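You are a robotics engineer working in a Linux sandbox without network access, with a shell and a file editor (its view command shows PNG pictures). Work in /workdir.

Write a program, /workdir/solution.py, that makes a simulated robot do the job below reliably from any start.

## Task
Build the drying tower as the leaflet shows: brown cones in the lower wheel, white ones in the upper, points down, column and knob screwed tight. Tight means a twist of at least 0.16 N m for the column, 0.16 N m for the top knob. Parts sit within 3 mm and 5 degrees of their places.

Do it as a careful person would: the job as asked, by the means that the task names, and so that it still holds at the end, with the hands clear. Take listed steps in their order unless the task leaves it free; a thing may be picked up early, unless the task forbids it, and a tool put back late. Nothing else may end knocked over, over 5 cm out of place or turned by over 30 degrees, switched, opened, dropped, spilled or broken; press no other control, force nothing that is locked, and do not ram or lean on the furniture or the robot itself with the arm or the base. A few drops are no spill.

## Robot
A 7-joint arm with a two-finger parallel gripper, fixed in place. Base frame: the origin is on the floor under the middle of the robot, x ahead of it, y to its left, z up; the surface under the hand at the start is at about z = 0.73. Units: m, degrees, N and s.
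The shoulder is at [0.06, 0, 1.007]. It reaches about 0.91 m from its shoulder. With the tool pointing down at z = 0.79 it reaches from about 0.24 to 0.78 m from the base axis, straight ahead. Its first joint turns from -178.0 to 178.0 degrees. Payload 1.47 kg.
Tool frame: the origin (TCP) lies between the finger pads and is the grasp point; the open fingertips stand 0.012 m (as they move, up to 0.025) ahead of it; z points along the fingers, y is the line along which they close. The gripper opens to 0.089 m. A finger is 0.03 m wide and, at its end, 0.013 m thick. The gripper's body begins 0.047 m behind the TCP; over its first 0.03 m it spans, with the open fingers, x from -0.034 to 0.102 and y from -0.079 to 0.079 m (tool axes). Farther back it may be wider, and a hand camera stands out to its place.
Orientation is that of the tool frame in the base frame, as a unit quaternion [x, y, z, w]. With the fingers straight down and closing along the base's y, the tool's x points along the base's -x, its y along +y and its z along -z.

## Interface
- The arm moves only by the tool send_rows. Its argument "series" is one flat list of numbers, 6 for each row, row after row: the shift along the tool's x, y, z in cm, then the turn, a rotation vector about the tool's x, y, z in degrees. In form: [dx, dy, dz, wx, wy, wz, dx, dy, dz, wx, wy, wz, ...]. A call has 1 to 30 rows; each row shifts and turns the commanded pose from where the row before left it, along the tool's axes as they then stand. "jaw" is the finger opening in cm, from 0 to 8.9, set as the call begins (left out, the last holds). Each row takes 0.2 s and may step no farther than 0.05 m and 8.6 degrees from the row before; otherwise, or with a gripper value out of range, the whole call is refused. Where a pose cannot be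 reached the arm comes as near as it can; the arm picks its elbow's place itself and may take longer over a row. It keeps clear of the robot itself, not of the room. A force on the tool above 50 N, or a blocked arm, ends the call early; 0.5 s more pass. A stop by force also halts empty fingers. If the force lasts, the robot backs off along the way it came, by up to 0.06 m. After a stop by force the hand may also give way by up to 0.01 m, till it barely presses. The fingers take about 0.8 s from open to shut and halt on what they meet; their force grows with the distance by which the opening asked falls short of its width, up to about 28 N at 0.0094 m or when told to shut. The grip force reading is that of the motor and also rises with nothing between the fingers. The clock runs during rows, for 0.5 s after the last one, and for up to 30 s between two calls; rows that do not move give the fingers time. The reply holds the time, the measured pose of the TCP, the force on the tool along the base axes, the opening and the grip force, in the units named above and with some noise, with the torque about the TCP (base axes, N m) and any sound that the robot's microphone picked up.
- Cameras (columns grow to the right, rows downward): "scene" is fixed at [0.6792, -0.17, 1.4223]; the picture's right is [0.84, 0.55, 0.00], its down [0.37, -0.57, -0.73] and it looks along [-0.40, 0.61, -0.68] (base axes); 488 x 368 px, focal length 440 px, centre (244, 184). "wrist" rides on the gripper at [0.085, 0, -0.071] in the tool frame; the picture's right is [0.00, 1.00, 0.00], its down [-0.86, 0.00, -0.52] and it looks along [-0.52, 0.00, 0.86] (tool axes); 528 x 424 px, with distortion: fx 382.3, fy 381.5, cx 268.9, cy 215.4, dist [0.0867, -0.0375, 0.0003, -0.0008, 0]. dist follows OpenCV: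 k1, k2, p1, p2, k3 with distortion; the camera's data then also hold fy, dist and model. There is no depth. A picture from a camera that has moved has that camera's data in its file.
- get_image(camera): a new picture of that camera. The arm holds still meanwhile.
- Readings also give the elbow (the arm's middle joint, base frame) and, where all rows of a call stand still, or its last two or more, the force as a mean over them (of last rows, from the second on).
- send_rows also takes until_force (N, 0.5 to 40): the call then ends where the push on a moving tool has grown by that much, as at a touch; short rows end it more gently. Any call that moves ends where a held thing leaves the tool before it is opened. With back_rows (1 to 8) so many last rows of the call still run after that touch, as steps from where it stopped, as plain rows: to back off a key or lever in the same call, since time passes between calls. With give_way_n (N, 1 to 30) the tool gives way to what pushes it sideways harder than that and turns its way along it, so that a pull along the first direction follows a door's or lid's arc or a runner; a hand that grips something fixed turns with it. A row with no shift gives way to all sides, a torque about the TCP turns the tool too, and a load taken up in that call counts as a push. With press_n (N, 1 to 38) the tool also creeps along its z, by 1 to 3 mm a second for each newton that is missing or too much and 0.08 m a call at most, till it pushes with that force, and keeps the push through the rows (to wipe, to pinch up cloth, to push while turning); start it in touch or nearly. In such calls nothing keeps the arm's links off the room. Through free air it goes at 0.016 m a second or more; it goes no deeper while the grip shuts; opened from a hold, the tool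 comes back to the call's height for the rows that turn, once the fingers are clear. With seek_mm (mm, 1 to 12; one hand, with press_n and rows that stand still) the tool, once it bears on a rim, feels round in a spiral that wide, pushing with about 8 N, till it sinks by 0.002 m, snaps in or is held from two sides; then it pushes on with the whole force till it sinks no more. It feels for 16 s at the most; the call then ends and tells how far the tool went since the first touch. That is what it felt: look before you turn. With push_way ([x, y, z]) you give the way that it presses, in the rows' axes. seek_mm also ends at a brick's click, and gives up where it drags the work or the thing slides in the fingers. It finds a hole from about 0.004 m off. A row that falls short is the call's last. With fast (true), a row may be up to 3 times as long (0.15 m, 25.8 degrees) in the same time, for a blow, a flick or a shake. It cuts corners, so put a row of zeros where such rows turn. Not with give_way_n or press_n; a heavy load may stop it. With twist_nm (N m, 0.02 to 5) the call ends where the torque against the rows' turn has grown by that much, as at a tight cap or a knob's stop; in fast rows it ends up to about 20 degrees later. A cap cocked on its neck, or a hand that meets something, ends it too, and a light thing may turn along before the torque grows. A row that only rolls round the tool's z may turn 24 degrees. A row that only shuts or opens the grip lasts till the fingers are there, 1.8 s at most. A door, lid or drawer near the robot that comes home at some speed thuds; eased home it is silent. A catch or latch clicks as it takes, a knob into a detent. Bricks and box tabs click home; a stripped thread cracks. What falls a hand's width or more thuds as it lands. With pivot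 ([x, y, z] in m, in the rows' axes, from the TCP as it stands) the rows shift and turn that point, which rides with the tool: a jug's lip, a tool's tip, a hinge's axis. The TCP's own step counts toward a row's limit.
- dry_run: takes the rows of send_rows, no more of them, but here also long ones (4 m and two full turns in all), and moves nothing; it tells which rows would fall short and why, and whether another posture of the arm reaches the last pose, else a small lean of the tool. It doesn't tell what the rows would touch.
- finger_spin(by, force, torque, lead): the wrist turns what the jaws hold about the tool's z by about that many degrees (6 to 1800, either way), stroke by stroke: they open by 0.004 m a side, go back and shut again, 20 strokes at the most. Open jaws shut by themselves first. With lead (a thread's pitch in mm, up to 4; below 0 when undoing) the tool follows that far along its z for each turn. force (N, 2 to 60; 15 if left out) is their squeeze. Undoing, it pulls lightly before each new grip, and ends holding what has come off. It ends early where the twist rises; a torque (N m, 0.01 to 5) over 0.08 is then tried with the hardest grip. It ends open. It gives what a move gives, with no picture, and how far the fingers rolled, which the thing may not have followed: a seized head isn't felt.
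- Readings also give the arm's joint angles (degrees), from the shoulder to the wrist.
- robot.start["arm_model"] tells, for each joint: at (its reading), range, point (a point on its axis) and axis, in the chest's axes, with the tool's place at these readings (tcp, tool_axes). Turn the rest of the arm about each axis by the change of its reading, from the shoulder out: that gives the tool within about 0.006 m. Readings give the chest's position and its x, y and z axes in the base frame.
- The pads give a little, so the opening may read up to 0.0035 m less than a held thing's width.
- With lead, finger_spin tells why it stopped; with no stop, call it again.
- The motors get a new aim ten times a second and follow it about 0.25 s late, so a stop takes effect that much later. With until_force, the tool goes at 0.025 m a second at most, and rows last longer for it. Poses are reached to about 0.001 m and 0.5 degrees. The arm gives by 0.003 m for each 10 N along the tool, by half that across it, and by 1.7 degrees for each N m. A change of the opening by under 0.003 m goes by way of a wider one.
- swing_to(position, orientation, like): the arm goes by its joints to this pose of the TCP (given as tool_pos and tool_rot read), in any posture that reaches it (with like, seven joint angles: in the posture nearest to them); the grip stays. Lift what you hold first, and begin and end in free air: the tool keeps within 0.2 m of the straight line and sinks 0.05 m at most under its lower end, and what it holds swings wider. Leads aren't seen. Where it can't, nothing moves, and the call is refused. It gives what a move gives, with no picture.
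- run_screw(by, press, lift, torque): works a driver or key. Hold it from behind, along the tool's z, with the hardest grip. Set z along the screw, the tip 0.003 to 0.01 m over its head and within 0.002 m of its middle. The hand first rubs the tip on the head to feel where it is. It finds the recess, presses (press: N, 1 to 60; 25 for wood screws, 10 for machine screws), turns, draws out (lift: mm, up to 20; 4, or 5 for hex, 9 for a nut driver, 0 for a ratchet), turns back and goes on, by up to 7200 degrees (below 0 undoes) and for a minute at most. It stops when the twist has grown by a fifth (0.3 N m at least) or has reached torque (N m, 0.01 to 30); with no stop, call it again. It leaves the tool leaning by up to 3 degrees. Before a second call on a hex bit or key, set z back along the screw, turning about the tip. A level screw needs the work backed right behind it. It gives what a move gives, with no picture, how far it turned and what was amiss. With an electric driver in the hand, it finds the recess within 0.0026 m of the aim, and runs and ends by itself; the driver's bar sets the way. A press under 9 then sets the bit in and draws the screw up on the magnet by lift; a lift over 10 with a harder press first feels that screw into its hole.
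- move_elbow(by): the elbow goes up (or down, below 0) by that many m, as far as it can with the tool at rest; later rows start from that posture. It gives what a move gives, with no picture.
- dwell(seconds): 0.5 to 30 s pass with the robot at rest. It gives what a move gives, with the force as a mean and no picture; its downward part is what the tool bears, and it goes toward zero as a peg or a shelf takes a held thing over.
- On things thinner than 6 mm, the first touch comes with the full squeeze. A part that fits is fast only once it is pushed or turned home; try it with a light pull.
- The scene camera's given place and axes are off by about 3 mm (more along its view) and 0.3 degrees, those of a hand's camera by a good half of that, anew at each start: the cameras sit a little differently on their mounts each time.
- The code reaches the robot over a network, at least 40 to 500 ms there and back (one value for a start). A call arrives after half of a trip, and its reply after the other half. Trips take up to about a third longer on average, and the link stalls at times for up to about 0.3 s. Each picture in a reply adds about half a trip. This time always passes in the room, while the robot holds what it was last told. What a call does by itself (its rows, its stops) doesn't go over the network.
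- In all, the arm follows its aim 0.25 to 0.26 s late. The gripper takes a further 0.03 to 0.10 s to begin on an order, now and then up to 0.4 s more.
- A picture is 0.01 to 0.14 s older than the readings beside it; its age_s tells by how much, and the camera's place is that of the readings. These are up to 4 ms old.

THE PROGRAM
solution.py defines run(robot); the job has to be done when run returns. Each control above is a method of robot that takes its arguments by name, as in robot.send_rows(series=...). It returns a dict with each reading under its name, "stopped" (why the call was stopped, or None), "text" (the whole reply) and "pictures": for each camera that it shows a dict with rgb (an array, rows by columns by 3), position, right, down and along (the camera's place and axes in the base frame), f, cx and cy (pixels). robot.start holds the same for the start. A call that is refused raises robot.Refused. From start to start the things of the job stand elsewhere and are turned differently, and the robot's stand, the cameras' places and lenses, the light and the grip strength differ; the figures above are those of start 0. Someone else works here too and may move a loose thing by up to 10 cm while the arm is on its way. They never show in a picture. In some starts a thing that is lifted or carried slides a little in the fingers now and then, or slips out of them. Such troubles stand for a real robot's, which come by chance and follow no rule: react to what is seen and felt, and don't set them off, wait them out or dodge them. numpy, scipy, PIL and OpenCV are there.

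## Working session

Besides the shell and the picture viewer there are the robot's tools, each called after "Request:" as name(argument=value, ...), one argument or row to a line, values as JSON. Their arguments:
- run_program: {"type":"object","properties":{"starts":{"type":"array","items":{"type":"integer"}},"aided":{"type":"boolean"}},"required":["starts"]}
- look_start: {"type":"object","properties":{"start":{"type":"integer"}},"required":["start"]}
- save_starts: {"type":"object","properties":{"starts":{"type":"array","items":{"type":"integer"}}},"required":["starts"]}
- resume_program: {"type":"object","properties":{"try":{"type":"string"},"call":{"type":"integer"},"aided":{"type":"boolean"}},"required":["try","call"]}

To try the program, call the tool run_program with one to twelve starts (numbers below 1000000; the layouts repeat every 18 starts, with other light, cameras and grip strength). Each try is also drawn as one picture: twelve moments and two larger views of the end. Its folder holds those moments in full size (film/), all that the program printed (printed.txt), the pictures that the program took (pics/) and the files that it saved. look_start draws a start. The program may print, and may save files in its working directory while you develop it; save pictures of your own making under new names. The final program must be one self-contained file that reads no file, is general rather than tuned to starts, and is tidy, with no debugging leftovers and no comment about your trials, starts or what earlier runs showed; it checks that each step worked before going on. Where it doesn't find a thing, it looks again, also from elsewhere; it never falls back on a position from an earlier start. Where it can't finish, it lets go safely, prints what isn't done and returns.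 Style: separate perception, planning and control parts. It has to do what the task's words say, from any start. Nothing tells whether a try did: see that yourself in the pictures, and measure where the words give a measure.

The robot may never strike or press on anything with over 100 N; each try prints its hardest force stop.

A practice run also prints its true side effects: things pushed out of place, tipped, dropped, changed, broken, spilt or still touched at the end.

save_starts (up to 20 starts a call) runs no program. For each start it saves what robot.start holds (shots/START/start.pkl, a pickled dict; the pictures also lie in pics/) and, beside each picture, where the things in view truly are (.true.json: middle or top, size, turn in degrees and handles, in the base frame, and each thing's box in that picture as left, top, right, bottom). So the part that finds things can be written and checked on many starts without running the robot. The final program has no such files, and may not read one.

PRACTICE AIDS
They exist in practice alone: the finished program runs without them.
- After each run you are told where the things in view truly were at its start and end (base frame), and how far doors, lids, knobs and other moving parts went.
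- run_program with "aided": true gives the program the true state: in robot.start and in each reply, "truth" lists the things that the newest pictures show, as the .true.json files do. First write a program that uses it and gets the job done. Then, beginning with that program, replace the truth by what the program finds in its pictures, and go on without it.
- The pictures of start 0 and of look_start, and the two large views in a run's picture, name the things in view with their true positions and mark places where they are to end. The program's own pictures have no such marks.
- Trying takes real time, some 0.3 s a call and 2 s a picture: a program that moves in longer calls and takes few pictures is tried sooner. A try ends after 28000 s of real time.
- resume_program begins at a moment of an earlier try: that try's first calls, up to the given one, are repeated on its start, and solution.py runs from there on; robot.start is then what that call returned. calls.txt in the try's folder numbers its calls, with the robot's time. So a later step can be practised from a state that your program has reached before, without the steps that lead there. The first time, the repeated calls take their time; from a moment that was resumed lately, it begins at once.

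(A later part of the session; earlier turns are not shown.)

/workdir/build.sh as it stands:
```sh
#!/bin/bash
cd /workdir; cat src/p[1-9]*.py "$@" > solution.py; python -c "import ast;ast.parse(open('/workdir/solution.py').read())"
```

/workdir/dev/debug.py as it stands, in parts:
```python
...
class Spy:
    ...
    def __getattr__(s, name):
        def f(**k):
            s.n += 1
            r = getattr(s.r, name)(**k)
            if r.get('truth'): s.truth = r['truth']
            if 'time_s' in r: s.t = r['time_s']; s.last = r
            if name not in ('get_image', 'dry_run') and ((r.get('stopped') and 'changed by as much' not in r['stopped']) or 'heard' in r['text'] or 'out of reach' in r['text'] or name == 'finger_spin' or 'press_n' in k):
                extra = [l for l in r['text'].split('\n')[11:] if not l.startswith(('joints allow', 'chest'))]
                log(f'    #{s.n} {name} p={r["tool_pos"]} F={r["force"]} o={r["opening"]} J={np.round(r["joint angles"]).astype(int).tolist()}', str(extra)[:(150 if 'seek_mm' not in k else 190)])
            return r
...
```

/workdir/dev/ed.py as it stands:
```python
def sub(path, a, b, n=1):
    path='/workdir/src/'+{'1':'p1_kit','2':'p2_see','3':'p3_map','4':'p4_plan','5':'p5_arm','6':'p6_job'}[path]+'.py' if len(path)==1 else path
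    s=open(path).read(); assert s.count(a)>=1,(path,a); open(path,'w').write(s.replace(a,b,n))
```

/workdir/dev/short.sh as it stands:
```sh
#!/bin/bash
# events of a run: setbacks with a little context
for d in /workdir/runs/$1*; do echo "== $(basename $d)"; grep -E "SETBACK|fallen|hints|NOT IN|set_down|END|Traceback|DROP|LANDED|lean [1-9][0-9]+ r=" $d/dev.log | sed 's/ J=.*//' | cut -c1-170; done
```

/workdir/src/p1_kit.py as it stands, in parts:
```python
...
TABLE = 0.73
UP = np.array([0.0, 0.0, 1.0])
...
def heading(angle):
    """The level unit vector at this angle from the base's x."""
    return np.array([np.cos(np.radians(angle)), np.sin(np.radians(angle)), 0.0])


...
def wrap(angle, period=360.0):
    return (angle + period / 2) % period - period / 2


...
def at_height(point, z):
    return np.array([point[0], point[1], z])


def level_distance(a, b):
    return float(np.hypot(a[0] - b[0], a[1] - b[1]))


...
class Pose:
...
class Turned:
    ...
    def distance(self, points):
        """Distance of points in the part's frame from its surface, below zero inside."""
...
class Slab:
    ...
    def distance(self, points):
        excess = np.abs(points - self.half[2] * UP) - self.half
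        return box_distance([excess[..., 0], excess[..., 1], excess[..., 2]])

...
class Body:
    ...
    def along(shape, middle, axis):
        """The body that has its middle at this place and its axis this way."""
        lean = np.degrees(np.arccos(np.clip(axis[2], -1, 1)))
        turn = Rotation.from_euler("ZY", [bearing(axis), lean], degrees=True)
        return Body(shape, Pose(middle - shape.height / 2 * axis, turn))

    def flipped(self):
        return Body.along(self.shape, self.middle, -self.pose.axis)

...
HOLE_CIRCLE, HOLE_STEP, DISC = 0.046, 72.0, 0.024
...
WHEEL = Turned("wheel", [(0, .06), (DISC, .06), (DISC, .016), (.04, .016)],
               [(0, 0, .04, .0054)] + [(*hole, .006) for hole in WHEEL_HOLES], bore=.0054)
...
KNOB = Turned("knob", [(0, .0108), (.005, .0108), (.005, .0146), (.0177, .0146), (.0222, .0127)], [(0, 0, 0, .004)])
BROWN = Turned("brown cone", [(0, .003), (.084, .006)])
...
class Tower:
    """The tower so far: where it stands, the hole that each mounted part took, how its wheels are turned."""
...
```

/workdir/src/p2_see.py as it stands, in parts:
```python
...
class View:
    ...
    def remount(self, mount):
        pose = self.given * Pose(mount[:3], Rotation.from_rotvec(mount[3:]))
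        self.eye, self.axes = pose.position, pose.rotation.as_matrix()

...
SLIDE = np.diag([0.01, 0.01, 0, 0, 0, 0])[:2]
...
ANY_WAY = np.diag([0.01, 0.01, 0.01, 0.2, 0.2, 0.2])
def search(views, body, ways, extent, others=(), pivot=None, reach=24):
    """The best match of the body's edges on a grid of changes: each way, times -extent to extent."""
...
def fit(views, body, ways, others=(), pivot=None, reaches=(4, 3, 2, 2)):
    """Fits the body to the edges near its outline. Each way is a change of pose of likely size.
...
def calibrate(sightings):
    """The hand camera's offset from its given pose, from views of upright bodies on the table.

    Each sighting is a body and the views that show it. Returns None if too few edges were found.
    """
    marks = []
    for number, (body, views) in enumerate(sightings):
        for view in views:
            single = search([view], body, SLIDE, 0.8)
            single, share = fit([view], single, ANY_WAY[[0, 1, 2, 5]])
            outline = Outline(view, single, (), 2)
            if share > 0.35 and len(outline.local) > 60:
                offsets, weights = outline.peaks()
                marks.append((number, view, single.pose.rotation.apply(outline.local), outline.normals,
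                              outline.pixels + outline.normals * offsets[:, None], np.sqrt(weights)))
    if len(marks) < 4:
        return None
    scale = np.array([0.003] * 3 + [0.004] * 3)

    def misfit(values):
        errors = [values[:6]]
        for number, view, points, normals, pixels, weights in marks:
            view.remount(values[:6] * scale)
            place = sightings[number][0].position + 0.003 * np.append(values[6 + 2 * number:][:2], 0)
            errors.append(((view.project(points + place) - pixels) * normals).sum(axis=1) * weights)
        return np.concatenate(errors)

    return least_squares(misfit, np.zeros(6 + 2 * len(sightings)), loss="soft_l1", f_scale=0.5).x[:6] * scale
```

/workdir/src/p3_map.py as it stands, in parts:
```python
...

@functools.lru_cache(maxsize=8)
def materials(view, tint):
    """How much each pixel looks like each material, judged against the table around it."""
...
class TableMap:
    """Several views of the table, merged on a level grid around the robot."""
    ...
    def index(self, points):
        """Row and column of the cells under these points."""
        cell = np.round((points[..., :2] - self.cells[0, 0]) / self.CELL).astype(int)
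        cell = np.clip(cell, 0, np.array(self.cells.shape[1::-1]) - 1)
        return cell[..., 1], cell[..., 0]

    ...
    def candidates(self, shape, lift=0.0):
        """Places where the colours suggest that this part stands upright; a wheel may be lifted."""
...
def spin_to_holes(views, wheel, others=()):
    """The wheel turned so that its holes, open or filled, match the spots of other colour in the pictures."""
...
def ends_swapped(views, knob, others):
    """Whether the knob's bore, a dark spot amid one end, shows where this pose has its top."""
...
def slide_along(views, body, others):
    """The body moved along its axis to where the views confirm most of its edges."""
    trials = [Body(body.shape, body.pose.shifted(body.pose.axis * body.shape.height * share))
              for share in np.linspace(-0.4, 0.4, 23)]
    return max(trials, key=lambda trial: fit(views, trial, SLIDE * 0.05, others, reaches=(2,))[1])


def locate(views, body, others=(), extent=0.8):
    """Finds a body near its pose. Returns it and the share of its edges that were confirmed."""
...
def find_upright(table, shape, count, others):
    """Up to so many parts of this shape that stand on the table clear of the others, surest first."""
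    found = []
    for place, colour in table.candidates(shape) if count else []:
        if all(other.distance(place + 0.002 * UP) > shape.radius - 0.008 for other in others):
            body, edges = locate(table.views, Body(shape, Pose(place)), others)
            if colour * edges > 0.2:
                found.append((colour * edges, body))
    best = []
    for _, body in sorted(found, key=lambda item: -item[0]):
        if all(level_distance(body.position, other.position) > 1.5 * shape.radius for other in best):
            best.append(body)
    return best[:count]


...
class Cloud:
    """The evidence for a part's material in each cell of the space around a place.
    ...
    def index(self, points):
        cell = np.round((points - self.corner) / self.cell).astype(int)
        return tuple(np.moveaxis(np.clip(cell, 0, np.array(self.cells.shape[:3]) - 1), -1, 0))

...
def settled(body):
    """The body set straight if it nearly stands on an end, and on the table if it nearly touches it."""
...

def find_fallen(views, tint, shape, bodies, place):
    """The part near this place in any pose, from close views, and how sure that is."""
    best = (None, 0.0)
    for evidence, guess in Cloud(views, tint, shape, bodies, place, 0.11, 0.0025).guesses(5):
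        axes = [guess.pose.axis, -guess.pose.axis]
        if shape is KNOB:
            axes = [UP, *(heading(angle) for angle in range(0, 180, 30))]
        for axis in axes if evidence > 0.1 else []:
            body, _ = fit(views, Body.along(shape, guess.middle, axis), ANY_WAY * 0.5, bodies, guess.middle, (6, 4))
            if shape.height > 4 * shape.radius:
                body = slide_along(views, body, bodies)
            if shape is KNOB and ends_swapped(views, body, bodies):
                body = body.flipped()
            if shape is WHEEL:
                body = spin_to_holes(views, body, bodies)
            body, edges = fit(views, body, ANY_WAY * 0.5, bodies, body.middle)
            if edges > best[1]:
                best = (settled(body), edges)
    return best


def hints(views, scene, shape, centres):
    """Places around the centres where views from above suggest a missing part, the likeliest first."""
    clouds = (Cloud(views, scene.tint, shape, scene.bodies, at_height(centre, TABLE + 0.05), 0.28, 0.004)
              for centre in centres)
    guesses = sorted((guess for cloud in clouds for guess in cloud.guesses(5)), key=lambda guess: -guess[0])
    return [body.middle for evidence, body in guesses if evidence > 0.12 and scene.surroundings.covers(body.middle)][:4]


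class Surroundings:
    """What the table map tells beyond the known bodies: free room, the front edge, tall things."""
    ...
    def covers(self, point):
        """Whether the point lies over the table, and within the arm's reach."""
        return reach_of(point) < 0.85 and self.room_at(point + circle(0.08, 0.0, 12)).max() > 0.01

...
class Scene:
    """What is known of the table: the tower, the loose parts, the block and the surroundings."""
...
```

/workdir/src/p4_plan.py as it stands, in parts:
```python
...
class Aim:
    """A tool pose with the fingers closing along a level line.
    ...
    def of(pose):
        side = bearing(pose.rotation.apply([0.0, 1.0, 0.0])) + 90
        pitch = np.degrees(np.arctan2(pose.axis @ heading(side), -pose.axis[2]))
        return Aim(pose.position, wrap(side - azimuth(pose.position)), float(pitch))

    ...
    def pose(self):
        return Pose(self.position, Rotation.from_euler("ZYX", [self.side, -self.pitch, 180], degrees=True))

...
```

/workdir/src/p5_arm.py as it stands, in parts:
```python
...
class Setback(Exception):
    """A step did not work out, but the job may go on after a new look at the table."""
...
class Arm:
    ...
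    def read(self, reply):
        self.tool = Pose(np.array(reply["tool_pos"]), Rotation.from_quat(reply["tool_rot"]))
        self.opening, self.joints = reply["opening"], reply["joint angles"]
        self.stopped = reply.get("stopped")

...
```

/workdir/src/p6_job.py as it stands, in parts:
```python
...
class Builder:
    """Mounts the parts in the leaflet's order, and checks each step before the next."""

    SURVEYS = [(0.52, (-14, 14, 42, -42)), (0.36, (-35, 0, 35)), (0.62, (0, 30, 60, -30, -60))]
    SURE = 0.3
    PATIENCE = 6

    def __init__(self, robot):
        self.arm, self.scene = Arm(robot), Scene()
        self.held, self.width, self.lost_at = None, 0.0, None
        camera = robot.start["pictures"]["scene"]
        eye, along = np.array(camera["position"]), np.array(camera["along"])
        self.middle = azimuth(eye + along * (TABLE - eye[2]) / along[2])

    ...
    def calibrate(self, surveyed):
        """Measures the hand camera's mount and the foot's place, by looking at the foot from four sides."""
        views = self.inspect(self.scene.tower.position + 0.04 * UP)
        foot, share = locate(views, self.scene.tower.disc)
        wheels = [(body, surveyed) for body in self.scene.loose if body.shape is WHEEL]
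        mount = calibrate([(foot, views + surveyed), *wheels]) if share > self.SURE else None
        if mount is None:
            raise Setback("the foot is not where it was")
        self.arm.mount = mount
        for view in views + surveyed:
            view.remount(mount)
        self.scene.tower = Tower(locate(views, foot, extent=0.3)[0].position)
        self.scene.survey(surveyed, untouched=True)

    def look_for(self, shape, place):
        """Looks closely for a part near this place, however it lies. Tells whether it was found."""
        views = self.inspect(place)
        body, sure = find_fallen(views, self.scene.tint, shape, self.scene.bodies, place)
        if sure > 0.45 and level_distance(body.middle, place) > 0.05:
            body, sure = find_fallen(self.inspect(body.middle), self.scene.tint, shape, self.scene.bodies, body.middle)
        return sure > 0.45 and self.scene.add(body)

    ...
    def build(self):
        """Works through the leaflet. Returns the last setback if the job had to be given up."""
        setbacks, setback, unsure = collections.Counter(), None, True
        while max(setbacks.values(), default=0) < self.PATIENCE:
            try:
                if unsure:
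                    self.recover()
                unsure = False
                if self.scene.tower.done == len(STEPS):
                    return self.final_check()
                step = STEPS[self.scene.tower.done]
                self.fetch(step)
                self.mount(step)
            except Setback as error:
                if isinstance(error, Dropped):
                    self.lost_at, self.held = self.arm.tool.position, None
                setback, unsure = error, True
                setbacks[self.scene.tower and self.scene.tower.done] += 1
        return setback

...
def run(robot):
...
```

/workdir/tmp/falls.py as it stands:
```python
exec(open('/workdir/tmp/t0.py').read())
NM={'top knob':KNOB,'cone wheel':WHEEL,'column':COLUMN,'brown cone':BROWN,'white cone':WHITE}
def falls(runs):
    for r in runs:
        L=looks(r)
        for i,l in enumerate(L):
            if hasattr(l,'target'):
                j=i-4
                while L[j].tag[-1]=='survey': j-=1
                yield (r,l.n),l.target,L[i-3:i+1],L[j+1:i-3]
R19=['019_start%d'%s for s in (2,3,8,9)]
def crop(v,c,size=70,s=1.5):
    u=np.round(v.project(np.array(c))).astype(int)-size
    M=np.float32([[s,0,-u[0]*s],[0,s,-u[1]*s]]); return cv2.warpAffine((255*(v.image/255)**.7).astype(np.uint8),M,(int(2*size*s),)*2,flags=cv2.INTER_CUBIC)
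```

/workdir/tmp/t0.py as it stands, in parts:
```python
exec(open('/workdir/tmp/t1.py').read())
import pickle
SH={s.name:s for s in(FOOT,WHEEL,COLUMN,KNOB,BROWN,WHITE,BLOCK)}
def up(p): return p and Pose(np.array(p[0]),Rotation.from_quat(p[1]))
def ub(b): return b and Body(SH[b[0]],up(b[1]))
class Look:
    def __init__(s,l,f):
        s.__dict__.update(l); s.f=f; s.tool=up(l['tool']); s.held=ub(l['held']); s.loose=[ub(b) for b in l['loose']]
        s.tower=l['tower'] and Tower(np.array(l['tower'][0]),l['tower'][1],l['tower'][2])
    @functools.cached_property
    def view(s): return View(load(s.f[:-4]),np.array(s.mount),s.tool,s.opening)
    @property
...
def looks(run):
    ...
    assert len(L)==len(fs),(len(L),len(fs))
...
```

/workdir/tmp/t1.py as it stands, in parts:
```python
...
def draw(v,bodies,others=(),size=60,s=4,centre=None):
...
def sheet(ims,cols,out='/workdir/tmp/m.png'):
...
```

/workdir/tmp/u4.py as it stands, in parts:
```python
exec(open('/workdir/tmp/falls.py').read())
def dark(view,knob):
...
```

```bash
cd /workdir; sed -i 's/|DROP|/|DROP|out of reach|/' dev/short.sh; sed -i 's/sed .s\/ J=.\*\/\/. | cut -c1-170/sed -E "s\/ J=[^]]*]$\/\/; s\/ t=[0-9.]+ cpu=[0-9]+\/\/" | cut -c1-230/' dev/short.sh; dev/short.sh 024
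```

```text
== 024_start10
  DROP wheel(0.63@34 z90) lean 0 at row 5/9 tower 0.085
#31 !!! SETBACK deliberate drop
  hints cpu=31 (0.63@34 z21)
  fallen wheel(0.63@35 z24) lean 163 share 0.19 err [-14.7  -1.   -4.2] lean 163.2/8 yaw 20.5
  hints cpu=60 (0.63@35 z32) (0.63@35 z31) (0.62@34 z33) (0.63@34 z23)
  hints cpu=95 (0.63@35 z31) (0.62@34 z42) (0.63@35 z44) (0.62@34 z30)
#113 !!! SETBACK the arm fell short of its aim
#113 set_down 6 seats lean 0
  DROP wheel(0.49@28 z96) lean 1 at row 15/38 tower 0.088
#116 !!! SETBACK deliberate drop
  hints cpu=111 (0.62@34 z26) (0.62@34 z25) (0.50@29 z35)
  fallen wheel(0.63@34 z31) lean 173 share 0.18 err [-7.3 -7.6  2.5] lean 172.7/8 yaw 15.5
  fallen wheel(0.64@33 z31) lean 167 share 0.23 err [  8.5 -14.2   3.4] lean 167.3/8 yaw 14.5
  hints cpu=136 (0.62@35 z28) (0.62@34 z22) (0.62@35 z40) (0.50@29 z32)
  hints cpu=155 (0.50@30 z45) (0.50@30 z36) (0.50@29 z39) (0.47@28 z35)
  hints cpu=167 (0.50@30 z45) (0.50@30 z36) (0.50@29 z39) (0.47@28 z35)
  hints cpu=199 (0.50@29 z45) (0.50@29 z40) (0.50@30 z47) (0.62@35 z33)
  hints cpu=220 (0.50@29 z45) (0.50@29 z40) (0.50@30 z47) (0.62@35 z33)
#185 !!! SETBACK the wheel was not found
  hints cpu=230 (0.62@35 z26) (0.62@34 z27) (0.50@29 z31)
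  fallen wheel(0.63@35 z22) lean 173 share 0.18 err [-11.3  -3.3  -6.2] lean 172.8/8 yaw -18.2
  fallen wheel(0.63@34 z22) lean 172 share 0.36 err [ -4.  -12.   -6.1] lean 172.3/8 yaw 17.1
  hints cpu=252 (0.62@35 z35) (0.62@35 z25) (0.63@34 z38) (0.62@34 z43)
  hints cpu=272 (0.50@30 z40) (0.50@30 z40) (0.47@28 z35) (0.62@34 z41)
  hints cpu=283 (0.50@30 z40) (0.50@30 z40) (0.47@28 z35) (0.62@34 z41)
  hints cpu=311 (0.50@30 z41) (0.50@29 z42) (0.62@35 z33) (0.62@34 z37)
  hints cpu=329 (0.50@30 z41) (0.50@29 z42) (0.62@35 z33) (0.62@34 z37)
#256 !!! SETBACK the wheel was not found
  hints cpu=337 (0.63@34 z30) (0.62@34 z23) (0.50@29 z34)
  fallen wheel(0.49@30 z48) lean 130 share 0.17 err [ 1.6 11.2 19.3] lean 130.3/9 yaw 6.1
  fallen wheel(0.64@33 z34) lean 170 share 0.25 err [ 11.3 -13.5   6.5] lean 170.0/8 yaw -25.7
  hints cpu=361 (0.62@35 z32) (0.62@34 z30) (0.62@35 z40) (0.50@30 z33)
  hints cpu=415 (0.50@29 z44) (0.50@29 z40) (0.62@34 z32) (0.47@29 z33)
  hints cpu=482 (0.50@29 z44) (0.50@29 z40) (0.62@34 z32) (0.47@29 z33)
  hints cpu=580 (0.50@30 z44) (0.62@35 z42) (0.62@34 z33) (0.63@34 z42)
  hints cpu=622 (0.50@30 z44) (0.62@35 z42) (0.62@34 z33) (0.63@34 z42)
#335 !!! SETBACK the wheel was not found
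END #335 t=921.7 done=0 cpu=622
== 024_start11
#33 !!! SETBACK the foot is not where it was
#66 !!! SETBACK the foot is not where it was
#85 !!! SETBACK the foot is not where it was
#118 !!! SETBACK the foot is not where it was
#137 !!! SETBACK the foot is not where it was
#170 !!! SETBACK the foot is not where it was
END #171 t=316.3 done=0 cpu=57
== 024_start5
  DROP brown cone(0.48@63 z103) lean 0 at row 19/23 tower 0.120
#85 !!! SETBACK deliberate drop
  hints cpu=42 (0.48@63 z45)
  fallen brown cone(0.49@63 z42) lean 0 share 0.79 err [1.  0.4 0. ] lean 0.0/0
  DROP brown cone(0.58@50 z102) lean 0 at row 10/16 tower 0.185
#128 !!! SETBACK deliberate drop
  hints cpu=70 (0.58@50 z46)
  fallen brown cone(0.58@50 z42) lean 0 share 0.80 err [ 0.4 -0.2  0. ] lean 0.0/0
  NOT IN PLACE
  DROP brown cone(0.63@65 z146) lean 0 at row 15/18 tower 0.042
#218 !!! SETBACK deliberate drop
  hints cpu=109 
  fallen brown cone(0.63@65 z87) lean 0 share 0.82 err [0.8 0.3 0.9] lean 0.0/0
  DROP wheel(0.52@83 z94) lean 0 at row 4/14 tower 0.164
#286 !!! SETBACK deliberate drop
  hints cpu=148 (0.53@82 z32) (0.52@83 z22)
  fallen wheel(0.50@82 z41) lean 141 share 0.16 err [  4.6 -17.7  21.1] lean 140.6/0 yaw 5.6
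  hints cpu=193 (0.52@81 z34) (0.51@83 z32) (0.51@83 z26) (0.53@81 z28)
  hints cpu=247 (0.52@81 z31) (0.50@83 z30) (0.51@83 z33) (0.52@81 z29)
#326 !!! SETBACK the wheel was not found
  hints cpu=264 (0.53@82 z32) (0.52@83 z18)
  fallen wheel(0.50@82 z53) lean 38 share 0.14 err [  5.6 -14.1  32.8] lean 38.2/0 yaw 8.4
  hints cpu=370 (0.53@81 z34) (0.51@84 z21) (0.51@85 z29) (0.50@84 z45)
  hints cpu=511 (0.52@82 z32) (0.50@83 z32) (0.51@83 z34) (0.52@81 z30)
#365 !!! SETBACK the wheel was not found
  hints cpu=546 (0.52@83 z30) (0.52@82 z23)
  fallen wheel(0.51@83 z51) lean 35 share 0.18 err [-2.4 -9.3 30.7] lean 34.8/0 yaw -5.1
  hints cpu=640 (0.53@81 z37) (0.51@83 z28) (0.51@84 z23) (0.51@84 z41)
  hints cpu=743 (0.52@82 z27) (0.52@81 z32) (0.53@81 z40) (0.50@83 z30)
#409 !!! SETBACK the wheel was not found
  hints cpu=779 (0.50@83 z23) (0.53@82 z26)
  fallen wheel(0.50@82 z43) lean 138 share 0.15 err [  1.5 -20.3  22.9] lean 138.2/0 yaw 1.7
  hints cpu=866 (0.52@81 z32) (0.51@83 z29) (0.53@81 z28) (0.51@83 z30)
  hints cpu=971 (0.52@82 z30) (0.50@83 z33) (0.53@82 z39) (0.51@83 z31)
#460 !!! SETBACK the wheel was not found
  hints cpu=1018 (0.53@82 z30) (0.52@83 z22)
  fallen wheel(0.51@84 z42) lean 23 share 0.14 err [-11.3  -6.6  22. ] lean 23.3/0 yaw -11.7
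  hints cpu=1104 (0.52@81 z33) (0.53@81 z37) (0.50@83 z28) (0.51@84 z42)
  hints cpu=1202 (0.52@82 z38) (0.52@80 z33) (0.51@84 z21) (0.53@82 z23)
#512 !!! SETBACK the wheel was not found
END #512 t=1602.2 done=7 cpu=1202
== 024_start7
#23 !!! SETBACK the foot is not where it was
#46 !!! SETBACK the foot is not where it was
#69 !!! SETBACK the foot is not where it was
#92 !!! SETBACK the foot is not where it was
#115 !!! SETBACK the foot is not where it was
#138 !!! SETBACK the foot is not where it was
END #139 t=283.1 done=0 cpu=50
```

```bash
cd /workdir; head -8 runs/024_start7/dev.log | cut -c1-220; head -9 runs/024_start11/dev.log | cut -c1-220;  grep -B7 "fell short" runs/024_start10/dev.log | cut -c1-220; cat > tmp/u2.py <<'EOF'
exec(open('/workdir/tmp/t0.py').read())
ims=[]
for r in ('024_start7','024_start11'):
    S=[l for l in looks(r) if l.tag[-1]=='inspect'][:4]
    for l in S: print(np.round(l.tool.position*1e3),round(Aim.of(l.tool).roll),l.tower.position*1e3)
    ims+=[cv2.resize(draw(l.view,[l.tower.disc],size=200,s=1,centre=(264,200)),None,fx=.75,fy=.75) for l in S]
sheet(ims,4)
EOF
python tmp/u2.py
```

```text
#0 t=0 cpu=1 recover  J=[95, -20, 1, 121, 0, 79, -84]
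#0 t=0 cpu=1 survey    J=[95, -20, 1, 121, 0, 79, -84]
  surveyed True 3 carry(0.55@49 z0) wheel(0.58@88 z0) wheel(0.69@80 z0) knob(0.44@83 z0) colum(0.66@103 z0) foot(0.35@66 z0) missing []
#8 t=9.3 cpu=9 calibrate  J=[40, -13, 0, 105, 0, 58, 0]
    #11 move_elbow p=[0.2059, 0.3047, 0.8897] F=[-0.4, 0.3, 0.0] o=0.0886 J=[35, -22, 29, 150, 14, 51, 122] []
    #14 move_elbow p=[0.2046, 0.3041, 0.8899] F=[0.8, -0.9, 0.0] o=0.0886 J=[62, -20, 3, 150, 1, 49, 133] []
    #21 move_elbow p=[0.1894, 0.3108, 0.8899] F=[-0.8, 0.9, 0.3] o=0.0886 J=[89, -21, -22, 150, -10, 50, -125] []
  locate foot share 0.27 moved [ 3.2 -6.5  0. ] 0.0 err [ 0.8 -1.8  0.2] lean 0.0/0
#0 t=0 cpu=1 recover  J=[-44, -15, 29, 128, 8, 66, 161]
#0 t=0 cpu=1 survey    J=[-44, -15, 29, 128, 8, 66, 161]
  surveyed True 4 carry(0.61@28 z0) wheel(0.81@79 z0) wheel(0.57@77 z0) knob(0.71@61 z0) colum(0.65@73 z0) foot(0.48@53 z0) missing []
#10 t=13.6 cpu=10 calibrate  J=[1, -14, -2, 105, -1, 57, 1]
    #13 move_elbow p=[0.3494, 0.3721, 0.8886] F=[0.5, -0.3, -0.3] o=0.0883 J=[13, 8, 40, 124, -6, 51, 139] []
    #16 move_elbow p=[0.3494, 0.372, 0.8895] F=[0.8, 0.0, -0.2] o=0.0883 J=[13, 8, 40, 124, -6, 51, 139] []
    #19 move_elbow p=[0.3594, 0.3859, 0.89] F=[-0.6, -0.1, -0.1] o=0.0883 J=[8, 12, 46, 120, -12, 52, 52] []
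    #22 move_elbow p=[0.3594, 0.3859, 0.89] F=[-0.2, 0.1, -0.2] o=0.0883 J=[8, 12, 46, 120, -12, 52, 52] []
    #25 move_elbow p=[0.3455, 0.3959, 0.8901] F=[0.7, -0.4, 0.7] o=0.0883 J=[13, 12, 43, 120, -10, 52, -37] []
    #103 send_rows p=[0.5663, 0.2688, 0.8177] F=[-1.5, 0.8, 3.7] o=0.0316 J=[27, 29, 1, 103, 0, 47, 133] ['the tool went since the first touch: [-0.002, -0.0026, -0.0014]']
    #104 send_rows p=[0.5664, 0.2688, 0.8178] F=[0.8, 0.5, -1.8] o=0.0316 J=[27, 29, 0, 103, 0, 47, 132] ['the tool went since the first touch: [0.0001, 0.0001, 0.0]', 'stopped in row 8: it sank and bears again, or is he
  held wheel share 0.30 at [-0.1 -0.  52.3] moved [-0.1  0.   1.1] turn [ 0.  -0.1 -1. ] o=0.0316 err [-0.1 -0.5  0.8] lean 0.4/3 yaw -1.0
  tower share 0.86 moved [-0.8 -1.4  0. ] [0. 0.] err [-0.4  0.8  0.2] lean 0.0/0
  lowered high=37.6 r=0.574 roll=-132 pitch=0 off [ 0.5 -1.2  0. ]
    #111 send_rows p=[0.5666, 0.2689, 0.8174] F=[0.6, 0.0, -1.3] o=0.0316 J=[28, 30, 0, 102, 0, 48, 132] ['the tool went since the first touch: [-0.0004, -0.0007, -0.0013]', 'stopped in row 8: it sank and bears again, or
    #112 send_rows p=[0.5632, 0.2662, 0.8176] F=[8.4, 0.5, 2.3] o=0.0316 J=[28, 28, -1, 105, 1, 46, 132] ['the tool went since the first touch: [-0.0036, -0.0028, -0.0001]']
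#113 !!! SETBACK the arm fell short of its aim
[205. 304. 890.] -133 [200.6 315.7 730. ]
[211. 320. 890.] -44 [200.6 315.7 730. ]
[196. 326. 890.] 44 [200.6 315.7 730. ]
[189. 311. 890.] 133 [200.6 315.7 730. ]
[350. 372. 890.] -134 [346.9 384.4 730. ]
[359. 386. 890.] -44 [346.9 384.4 730. ]
[345. 396. 890.] 44 [346.9 384.4 730. ]
[335. 383. 890.] 134 [346.9 384.4 730. ]
```

View /workdir/tmp/m.png

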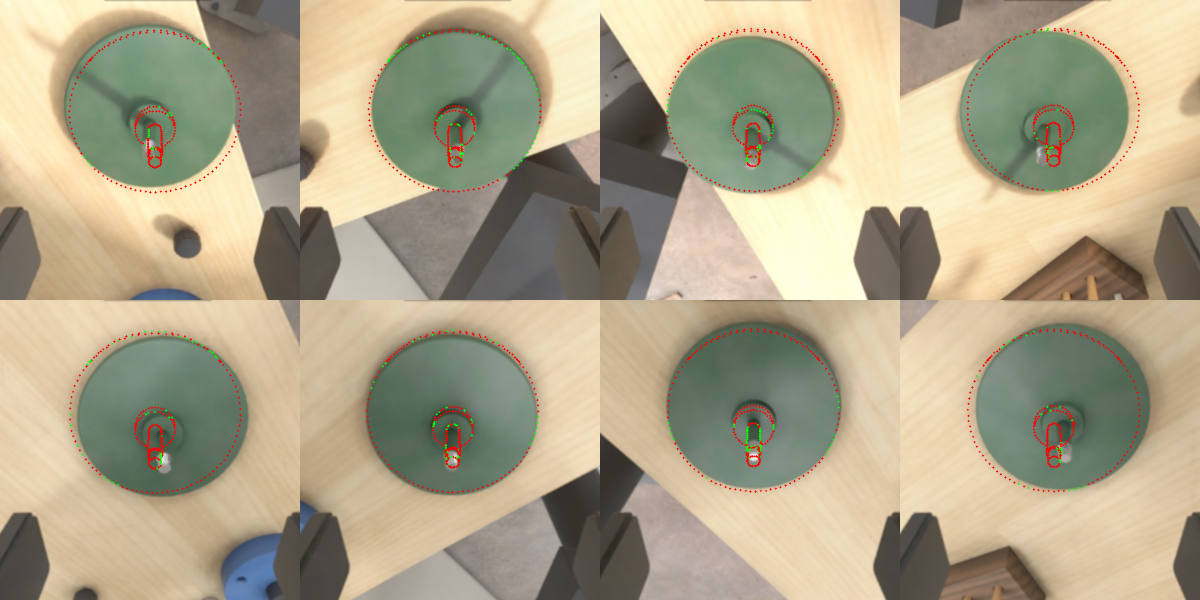

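```bash
cd /workdir; python - <<'EOF'
exec(open('/workdir/dev/ed.py').read())
sub('6','''        foot, share = locate(views, self.scene.tower.disc)
        wheels = [(body, surveyed) for body in self.scene.loose if body.shape is WHEEL]
        mount = calibrate([(foot, views + surveyed), *wheels]) if share > self.SURE else None
        if mount is None:
            raise Setback("the foot is not where it was")
        self.arm.mount = mount
        for view in views + surveyed:
            view.remount(mount)
        self.scene.tower = Tower(locate(views, foot, extent=0.3)[0].position)
''','''        wheels = [(body, surveyed) for body in self.scene.loose if body.shape is WHEEL]
        mount = calibrate([(self.scene.tower.disc, views + surveyed), *wheels])
        for view in views + surveyed:
            view.remount(mount)
        foot, share = locate(views, self.scene.tower.disc)
        if share < 0.45 or not mount.any():
            raise Setback("the foot is not where it was")
        self.arm.mount, self.scene.tower = mount, Tower(foot.position)
''')
sub('2','Returns None if too few edges were found.','The offset is zero if too few edges were found.')
sub('2','''    if len(marks) < 4:
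        return None''','''    if len(marks) < 4:
        return np.zeros(6)''')
sub('2','search([view], body, SLIDE, 0.8)','search([view], body, SLIDE, 1.2, reach=32)')
sub('3','@functools.lru_cache(maxsize=8)\ndef materials','@functools.lru_cache(maxsize=20)\ndef materials')
sub('3','''def find_fallen(views, tint, shape, bodies, place):
    """The part near this place in any pose, from close views, and how sure that is."""
    best = (None, 0.0)
    for evidence, guess in Cloud(views, tint, shape, bodies, place, 0.11, 0.0025).guesses(5):
        axes = [guess.pose.axis, -guess.pose.axis]
        if shape is KNOB:
            axes = [UP, *(heading(angle) for angle in range(0, 180, 30))]
        for axis in axes if evidence > 0.1 else []:
            body, _ = fit(views, Body.along(shape, guess.middle, axis), ANY_WAY * 0.5, bodies, guess.middle, (6, 4))
            if shape.height > 4 * shape.radius:
                body = slide_along(views, body, bodies)
            if shape is KNOB and ends_swapped(views, body, bodies):
                body = body.flipped()
            if shape is WHEEL:
                body = spin_to_holes(views, body, bodies)
            body, edges = fit(views, body, ANY_WAY * 0.5, bodies, body.middle)
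            if edges > best[1]:
                best = (settled(body), edges)
    return best
''','''def rough_poses(views, tint, shape, bodies, place):
    """Bodies in which the search for a part near this place may begin. A wheel falls more or less flat."""
    if shape is WHEEL:
        table = TableMap(views, tint)
        return [Body(shape, Pose(spot + lift * UP)) for lift in (0.0, 0.015, 0.035, 0.06, 0.09, 0.125)
                for spot, _ in table.candidates(shape, lift)[:3] if level_distance(spot, place) < 0.11
                and all(body.distance(spot + (lift + DISC / 2) * UP) > 0 for body in bodies if body.shape is WHEEL)]
    guesses = [guess for evidence, guess in Cloud(views, tint, shape, bodies, place, 0.11, 0.0025).guesses(5)
               if evidence > 0.1]
    if shape is KNOB:
        axes = [UP, *(heading(angle) for angle in range(0, 180, 30))]
        return [Body.along(shape, guess.middle, axis) for guess in guesses for axis in axes]
    return guesses + [guess.flipped() for guess in guesses]


def find_fallen(views, tint, shape, bodies, place):
    """The part near this place in any pose, from close views, and how sure that is."""
    best = (None, 0.0)
    for body in rough_poses(views, tint, shape, bodies, place):
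        body, _ = fit(views, body, ANY_WAY * 0.5, bodies, body.middle, (16, 12, 8, 6, 4) if shape is WHEEL else (6, 4))
        if shape is WHEEL:
            body = spin_to_holes(views, body, bodies)
        elif shape is not KNOB:
            body = slide_along(views, body, bodies)
        elif ends_swapped(views, body, bodies):
            body = body.flipped()
        body, edges = fit(views, body, ANY_WAY * 0.5, bodies, body.middle)
        if edges > best[1]:
            best = (settled(body), edges)
    return best
''')
sub('6','''        while max(setbacks.values(), default=0) < self.PATIENCE:''','''        while max(setbacks.values(), default=0) < self.PATIENCE:''')
sub('6','setbacks[self.scene.tower and self.scene.tower.done] += 1','setbacks[self.scene.tower and self.scene.tower.done, str(error)] += 1')
sub('6','PATIENCE = 6','PATIENCE = 4')
EOF
cat > tmp/u6.py <<'EOF'
exec(open('/workdir/tmp/falls.py').read())
def groups(run):
    L=looks(run); i=0
    while i<len(L):
        if L[i].tag[-2:]==['look_for','inspect'] and i+3<len(L): yield L[i:i+4]; i+=4
        else: i+=1
def report(G,shape,place=None):
    l=G[-1]; V=[x.view for x in G]; place=np.mean([x.tool.position for x in G],axis=0) if place is None else place
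    place=at_height(place,.76); t0=time.time(); b,sh=find_fallen(V,l.tint,shape,l.bodies,place)
    T=[t for x in G for t in x.truth if NM.get(t['name']) is shape]
    if b is None or not T: print(l.n,'none',sh); return b
    t=min(T,key=lambda t:np.linalg.norm(b.middle-t['centre']))
    print(l.n,shape.name,f'{time.time()-t0:.0f}s share {sh:.2f} lean {b.pose.lean:.1f}/{t["tilt"]} err',(b.middle-t['centre'])*1e3, round(wrap(b.pose.yaw-t['yaw'],72)) if shape is WHEEL else '')
    return b
if __name__=='__main__' and len(sys.argv)==1:
    ims=[]
    for r,sel in (('024_start10',lambda n:n<200),('024_start5',lambda n:286<n<345)):
        for G in groups(r):
            if sel(G[0].n):
                b=report(G,WHEEL)
                if b: ims.append(draw(G[1].view,[b],size=150,s=1))
    sheet(ims,4)
EOF
OMP_NUM_THREADS=1 python tmp/u6.py
```

```text
68 wheel 5s share 0.84 lean 8.3/8 err [-0.7  1.1  0.5] 0
145 wheel 6s share 0.83 lean 8.3/8 err [-0.4  0.8  0.5] 0
168 wheel 5s share 0.90 lean 9.1/9 err [-0.   0.7  0.2] 0
311 wheel 6s share 0.78 lean 0.0/0 err [0.9 0.4 0. ] 0
350 wheel 6s share 0.79 lean 0.0/0 err [0.8 0.4 0. ] 1
```

View /workdir/tmp/m.png

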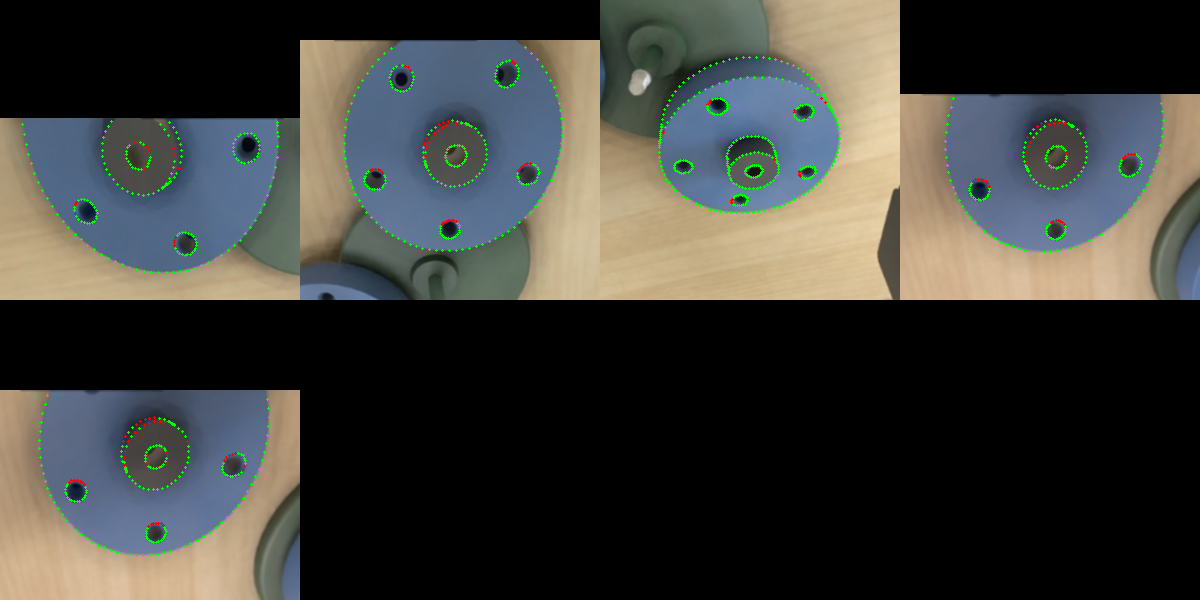

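```bash
cd /workdir; python - <<'EOF'
exec(open('/workdir/dev/ed.py').read())
s=open('src/p3_map.py').read()
a=s.index('def rough_poses'); b=s.index('def find_fallen')
s=s[:a]+'''def rough_poses(views, tint, shape, bodies, place, span):
    """Rough poses of a part within this span of a place, each with its evidence. A wheel falls more or less flat."""
    if shape is not WHEEL:
        cloud = Cloud(views, tint, shape, bodies, place, span, 0.0015 + span / 110)
        return [(evidence, body) for evidence, body in cloud.guesses(5) if evidence > 0.11]
    table = TableMap(views, tint)
    found = [(evidence, Body(shape, Pose(spot + lift * UP))) for lift in (0.0, 0.015, 0.035, 0.06, 0.09, 0.125)
             for spot, evidence in table.candidates(shape, lift)[:3] if level_distance(spot, place) < 1.4 * span]
    return [(evidence, body) for evidence, body in found
            if all(np.linalg.norm(other.position - body.position) > 0.05 for other in bodies if other.shape is WHEEL)]


'''+s[b:]
open('src/p3_map.py','w').write(s)
sub('3','''    best = (None, 0.0)
    for body in rough_poses(views, tint, shape, bodies, place):
''','''    best, seeds = (None, 0.0), [body for _, body in rough_poses(views, tint, shape, bodies, place, 0.11)]
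    if shape is KNOB:
        axes = [UP, *(heading(angle) for angle in range(0, 180, 30))]
        seeds = [Body.along(shape, seed.middle, axis) for seed in seeds for axis in axes]
    elif shape is not WHEEL:
        seeds += [seed.flipped() for seed in seeds]
    for body in seeds:
''')
sub('3','''    clouds = (Cloud(views, scene.tint, shape, scene.bodies, at_height(centre, TABLE + 0.05), 0.28, 0.004)
              for centre in centres)
    guesses = sorted((guess for cloud in clouds for guess in cloud.guesses(5)), key=lambda guess: -guess[0])
    return [body.middle for evidence, body in guesses if evidence > 0.12 and scene.surroundings.covers(body.middle)][:4]
''','''    found = []
    for centre in centres:
        nearest = sorted(views, key=lambda view: level_distance(view.eye, centre))[:5]
        found += rough_poses(nearest, scene.tint, shape, scene.bodies, at_height(centre, TABLE + 0.05), 0.28)
    places = []
    for _, body in sorted(found, key=lambda guess: -guess[0]):
        if scene.surroundings.covers(body.middle) and all(level_distance(body.middle, other) > 0.05 for other in places):
            places.append(body.middle)
    return places[:3]
''')
EOF
cat > tmp/u7.py <<'EOF'
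exec(open('/workdir/tmp/t0.py').read())
import cProfile,pstats
for r,n,shape in (('024_start5',85,BROWN),('024_start5',218,BROWN),('024_start5',286,WHEEL),('024_start10',31,WHEEL)):
    L=[l for l in looks(r) if l.n>n]; k=next(i for i,l in enumerate(L) if l.tag[-1]!='survey'); V=[l.view for l in L[:k]]; l=L[k]
    S=Scene(); S.tower,S.loose,S.tint=l.tower,l.loose,l.tint; S.surroundings=Surroundings(TableMap(V,l.tint),S.bodies)
    t0=time.time(); cProfile.run('H=hints(V,S,shape,[l.tool.position])','/tmp/p.out'); print(len(V),time.time()-t0,[np.round(h*1e3) for h in H])
    if n==85: pstats.Stats('/tmp/p.out').sort_stats('cumtime').print_stats(10)
EOF
OMP_NUM_THREADS=1 python tmp/u7.py | cut -c1-130 | grep -v '^$'; grep -A12 "^#218" runs/024_start5/dev.log | cut -c1-200
```

```text
3 6.029216289520264 [array([281., 428., 775.])]
Mon Dec 21 14:11:30 2026    /tmp/p.out
         182424 function calls (182422 primitive calls) in 6.026 seconds
   Ordered by: cumulative time
   List reduced from 208 to 10 due to restriction <10>
   ncalls  tottime  percall  cumtime  percall filename:lineno(function)
        1    0.000    0.000    6.026    6.026 {built-in method builtins.exec}
        1    0.000    0.000    6.026    6.026 <string>:1(<module>)
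        1    0.002    0.002    6.026    6.026 <string>:442(hints)
        1    0.003    0.003    6.023    6.023 <string>:408(rough_poses)
        1    0.134    0.134    3.178    3.178 <string>:375(guesses)
        1    0.335    0.335    2.842    2.842 <string>:334(__init__)
       17    1.180    0.069    2.489    0.146 <string>:363(support)
      110    1.523    0.014    1.550    0.014 <string>:32(project)
       47    0.231    0.005    1.219    0.026 <string>:359(index)
3 5.342004060745239 []
3 2.1981592178344727 [array([126., 513., 750.]), array([297., 543., 840.]), array([228., 534., 875.])]
4 2.900214672088623 [array([587., 363., 750.]), array([359., 294., 810.]), array([587., 303., 875.])]
#218 !!! SETBACK deliberate drop
#218 t=611.8 cpu=94 recover  J=[50, 37, 24, 78, -15, 68, -2]
#218 t=611.8 cpu=94 survey    J=[50, 37, 24, 78, -15, 68, -2]
  surveyed True 3 carry(0.48@43 z-0) wheel(0.50@90 z0) knob(0.74@98 z0) foot(0.59@68 z0) missing ['brown cone']
  hints cpu=109 
#226 t=624.4 cpu=109 look_for brown cone (0.63@67 z20) J=[39, -13, -2, 105, 0, 57, 0]
    #237 move_elbow p=[0.3344, 0.5232, 0.9526] F=[-0.3, -0.8, 0.1] o=0.0889 J=[80, 25, -22, 88, 10, 69, 124] []
  fallen brown cone(0.63@65 z87) lean 0 share 0.82 err [0.8 0.3 0.9] lean 0.0/0
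#239 t=673.4 cpu=120 take brown cone(0.63@65 z87) lean 0 r=0.628 roll=-45 pitch=0 J=[80, 25, -22, 88, 10, 69, 124]
    #240 move_elbow p=[0.3346, 0.5231, 0.9527] F=[0.6, -0.3, 0.1] o=0.0889 J=[80, 25, -22, 88, 10, 69, 124] []
  locate brown cone share 0.90 moved [-0.1 -0.1  0. ] 0.0 err [0.7 0.2 0.9] lean 0.0/0
  locate brown cone share 0.91 moved [0.3 0.2 0. ] 0.0 err [1.1 0.5 0.9] lean 0.0/0
#248 t=697.7 cpu=120 mount brown cone J=[68, 34, -4, 81, 2, 64, 44]
  held brown cone share 0.12 at [-0.2 -0.  89.1] moved [-0.  -0.  -0.6] turn [-0. -0.  0.] o=0.0114 err [-0.3  0.3  1.8] lean 0.2/0
  tower share 0.78 moved [0. 0. 0.] [0.3 0. ] err [-0.3 -1.   0. ] lean 0.0/0 yaw 0.2
```

```bash
cd /workdir; ./build.sh dev/debug.py dev/drops.py; sed -i "s/if name not in ('get_image', 'dry_run')/if name not in ('get_image', 'dry_run', 'move_elbow')/" dev/debug.py; ./build.sh dev/debug.py dev/drops.py
```

```text
(no output)
```

Request:
run_program(
  starts=[7,10,11,12],
  aided=true,
)

```text
start 7: the program ran to its end; ended at 1250 s after 411 calls; force stops 0; side effects: none; picture: runs/025_start7/film.png
truly, at the start (base frame, m): tower foot middle [0.203, 0.311, 0.765], turned -74.0 degrees; cone wheel middle [0.079, 0.577, 0.75], turned -126.0 degrees; cone wheel middle [0.186, 0.679, 0.75], turned -133.0 degrees; brown cone middle [0.349, 0.417, 0.78], turned -22.0 degrees; brown cone middle [0.384, 0.403, 0.78], turned -22.0 degrees; brown cone middle [0.419, 0.389, 0.78], turned -22.0 degrees; brown cone middle [0.455, 0.375, 0.78], turned -22.0 degrees; brown cone middle [0.49, 0.361, 0.78], turned -22.0 degrees; white cone middle [0.365, 0.459, 0.78], turned -22.0 degrees; white cone middle [0.4, 0.445, 0.78], turned -22.0 degrees; white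 cone middle [0.436, 0.431, 0.78], turned -22.0 degrees; white cone middle [0.471, 0.417, 0.78], turned -22.0 degrees; white cone middle [0.506, 0.403, 0.78], turned -22.0 degrees; column middle [-0.086, 0.641, 0.786], turned -67.0 degrees; top knob middle [0.115, 0.43, 0.741], turned 38.0 degrees
truly, at the end (base frame, m): tower foot middle [0.203, 0.311, 0.765], turned -74.0 degrees; cone wheel middle [0.079, 0.577, 0.75], turned -126.0 degrees; cone wheel middle [0.203, 0.311, 0.77], turned -151.0 degrees; brown cone middle [0.384, 0.231, 0.734], turned -48.0 degrees; brown cone middle [0.249, 0.306, 0.795], turned -75.0 degrees; brown cone middle [0.212, 0.267, 0.795], turned 21.0 degrees; brown cone middle [0.222, 0.353, 0.795], turned 0.0 degrees; brown cone middle [0.163, 0.289, 0.795], turned 29.0 degrees; white cone middle [0.365, 0.459, 0.78], turned -22.0 degrees; white cone middle [0.4, 0.445, 0.78], turned -22.0 degrees; white cone middle [0.436, 0.431, 0.78], turned -22.0 degrees; white cone middle [0.471, 0.417, 0.78], turned -22.0 degrees; white cone middle [0.506, 0.403, 0.78], turned -22.0 degrees; column middle [0.203, 0.311, 0.847], turned -105.0 degrees; top knob middle [0.115, 0.43, 0.741], turned 38.0 degrees
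RESULT the brown cone was not found

start 10: the program ran to its end; ended at 1125 s after 424 calls; force stops 0; side effects: none; picture: runs/025_start10/film.png
truly, at the start (base frame, m): tower foot middle [0.568, 0.272, 0.765], turned 14.0 degrees; cone wheel middle [0.356, 0.276, 0.75], turned -43.0 degrees; cone wheel middle [0.592, 0.455, 0.75], turned -82.0 degrees; brown cone middle [0.473, -0.071, 0.78], turned -94.0 degrees; brown cone middle [0.471, -0.109, 0.78], turned -94.0 degrees; brown cone middle [0.468, -0.147, 0.78], turned -94.0 degrees; brown cone middle [0.466, -0.184, 0.78], turned -94.0 degrees; brown cone middle [0.463, -0.222, 0.78], turned -94.0 degrees; white cone middle [0.518, -0.074, 0.78], turned -94.0 degrees; white cone middle [0.515, -0.111, 0.78], turned -94.0 degrees; white cone middle [0.513, -0.149, 0.78], turned -94.0 degrees; white cone middle [0.511, -0.187, 0.78], turned -94.0 degrees; white cone middle [0.508, -0.225, 0.78], turned -94.0 degrees; column middle [0.356, 0.525, 0.786], turned -73.0 degrees; top knob middle [0.522, 0.007, 0.741], turned -62.0 degrees
truly, at the end (base frame, m): tower foot middle [0.568, 0.272, 0.765], turned 14.0 degrees; cone wheel middle [0.356, 0.276, 0.75], turned -43.0 degrees; cone wheel middle [0.568, 0.272, 0.77], turned -116.0 degrees; brown cone middle [0.473, -0.071, 0.78], turned -94.0 degrees; brown cone middle [0.471, -0.109, 0.78], turned -94.0 degrees; brown cone middle [0.468, -0.147, 0.78], turned -94.0 degrees; brown cone middle [0.466, -0.184, 0.78], turned -94.0 degrees; brown cone middle [0.463, -0.222, 0.78], turned -94.0 degrees; white cone middle [0.518, -0.074, 0.78], turned -94.0 degrees; white cone middle [0.515, -0.111, 0.78], turned -94.0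 degrees; white cone middle [0.513, -0.149, 0.78], turned -94.0 degrees; white cone middle [0.511, -0.187, 0.78], turned -94.0 degrees; white cone middle [0.508, -0.225, 0.78], turned -94.0 degrees; column middle [0.483, 0.508, 0.743], turned -123.0 degrees; top knob middle [0.522, 0.007, 0.741], turned -62.0 degrees
RESULT deliberate drop

start 11: the program ran to its end; ended at 1048 s after 378 calls; force stops 0; side effects: none; picture: runs/025_start11/film.png
truly, at the start (base frame, m): tower foot middle [0.343, 0.388, 0.765], turned -118.0 degrees; cone wheel middle [0.189, 0.553, 0.75], turned 135.0 degrees; cone wheel middle [0.21, 0.794, 0.75], turned -71.0 degrees; brown cone middle [0.538, 0.347, 0.78], turned -58.0 degrees; brown cone middle [0.558, 0.315, 0.78], turned -58.0 degrees; brown cone middle [0.578, 0.283, 0.78], turned -58.0 degrees; brown cone middle [0.598, 0.251, 0.78], turned -58.0 degrees; brown cone middle [0.618, 0.218, 0.78], turned -58.0 degrees; white cone middle [0.576, 0.371, 0.78], turned -58.0 degrees; white cone middle [0.597, 0.339, 0.78], turned -58.0 degrees; white cone middle [0.617, 0.307, 0.78], turned -58.0 degrees; white cone middle [0.637, 0.274, 0.78], turned -58.0 degrees; white cone middle [0.657, 0.242, 0.78], turned -58.0 degrees; column middle [0.246, 0.624, 0.786], turned -58.0 degrees; top knob middle [0.401, 0.626, 0.741], turned 44.0 degrees
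truly, at the end (base frame, m): tower foot middle [0.343, 0.388, 0.765], turned -118.0 degrees; cone wheel middle [0.189, 0.553, 0.75], turned 135.0 degrees; cone wheel middle [0.344, 0.388, 0.77], turned -88.0 degrees; brown cone middle [0.538, 0.347, 0.78], turned -58.0 degrees; brown cone middle [0.558, 0.315, 0.78], turned -58.0 degrees; brown cone middle [0.578, 0.283, 0.78], turned -58.0 degrees; brown cone middle [0.598, 0.251, 0.78], turned -58.0 degrees; brown cone middle [0.618, 0.218, 0.78], turned -58.0 degrees; white cone middle [0.576, 0.371, 0.78], turned -58.0 degrees; white cone middle [0.597, 0.339, 0.78], turned -58.0 degrees; white cone middle [0.617, 0.307, 0.78], turned -58.0 degrees; white cone middle [0.637, 0.274, 0.78], turned -58.0 degrees; white cone middle [0.657, 0.242, 0.78], turned -58.0 degrees; column middle [0.308, 0.585, 0.786], turned -71.0 degrees; top knob middle [0.51, 0.641, 0.741], turned -145.0 degrees
RESULT the column was not found

start 12: the program ran to its end; ended at 1186 s after 415 calls; force stops 0; side effects: none; picture: runs/025_start12/film.png
truly, at the start (base frame, m): tower foot middle [0.275, 0.481, 0.765], turned 148.0 degrees; cone wheel middle [0.064, 0.537, 0.75], turned 134.0 degrees; cone wheel middle [0.197, 0.671, 0.75], turned -64.0 degrees; brown cone middle [0.415, 0.34, 0.78], turned -74.0 degrees; brown cone middle [0.425, 0.304, 0.78], turned -74.0 degrees; brown cone middle [0.436, 0.267, 0.78], turned -74.0 degrees; brown cone middle [0.446, 0.231, 0.78], turned -74.0 degrees; brown cone middle [0.457, 0.194, 0.78], turned -74.0 degrees; white cone middle [0.458, 0.353, 0.78], turned -74.0 degrees; white cone middle [0.469, 0.316, 0.78], turned -74.0 degrees; white cone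 middle [0.479, 0.279, 0.78], turned -74.0 degrees; white cone middle [0.489, 0.243, 0.78], turned -74.0 degrees; white cone middle [0.5, 0.206, 0.78], turned -74.0 degrees; column middle [-0.039, 0.59, 0.786], turned -37.0 degrees; top knob middle [0.187, 0.3, 0.741], turned -9.0 degrees
truly, at the end (base frame, m): tower foot middle [0.275, 0.481, 0.765], turned 148.0 degrees; cone wheel middle [0.064, 0.537, 0.75], turned 134.0 degrees; cone wheel middle [0.276, 0.481, 0.77], turned -79.0 degrees; brown cone middle [0.415, 0.34, 0.78], turned -74.0 degrees; brown cone middle [0.425, 0.304, 0.78], turned -74.0 degrees; brown cone middle [0.436, 0.267, 0.78], turned -74.0 degrees; brown cone middle [0.446, 0.231, 0.78], turned -74.0 degrees; brown cone middle [0.457, 0.194, 0.78], turned -74.0 degrees; white cone middle [0.458, 0.353, 0.78], turned -74.0 degrees; white cone middle [0.469, 0.316, 0.78], turned -74.0 degrees; white cone middle [0.479, 0.279, 0.78], turned -74.0 degrees; white cone middle [0.489, 0.243, 0.78], turned -74.0 degrees; white cone middle [0.5, 0.206, 0.78], turned -74.0 degrees; column middle [0.205, 0.545, 0.786], turned -51.0 degrees; top knob middle [0.187, 0.3, 0.741], turned -9.0 degrees
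RESULT the column was not found
```

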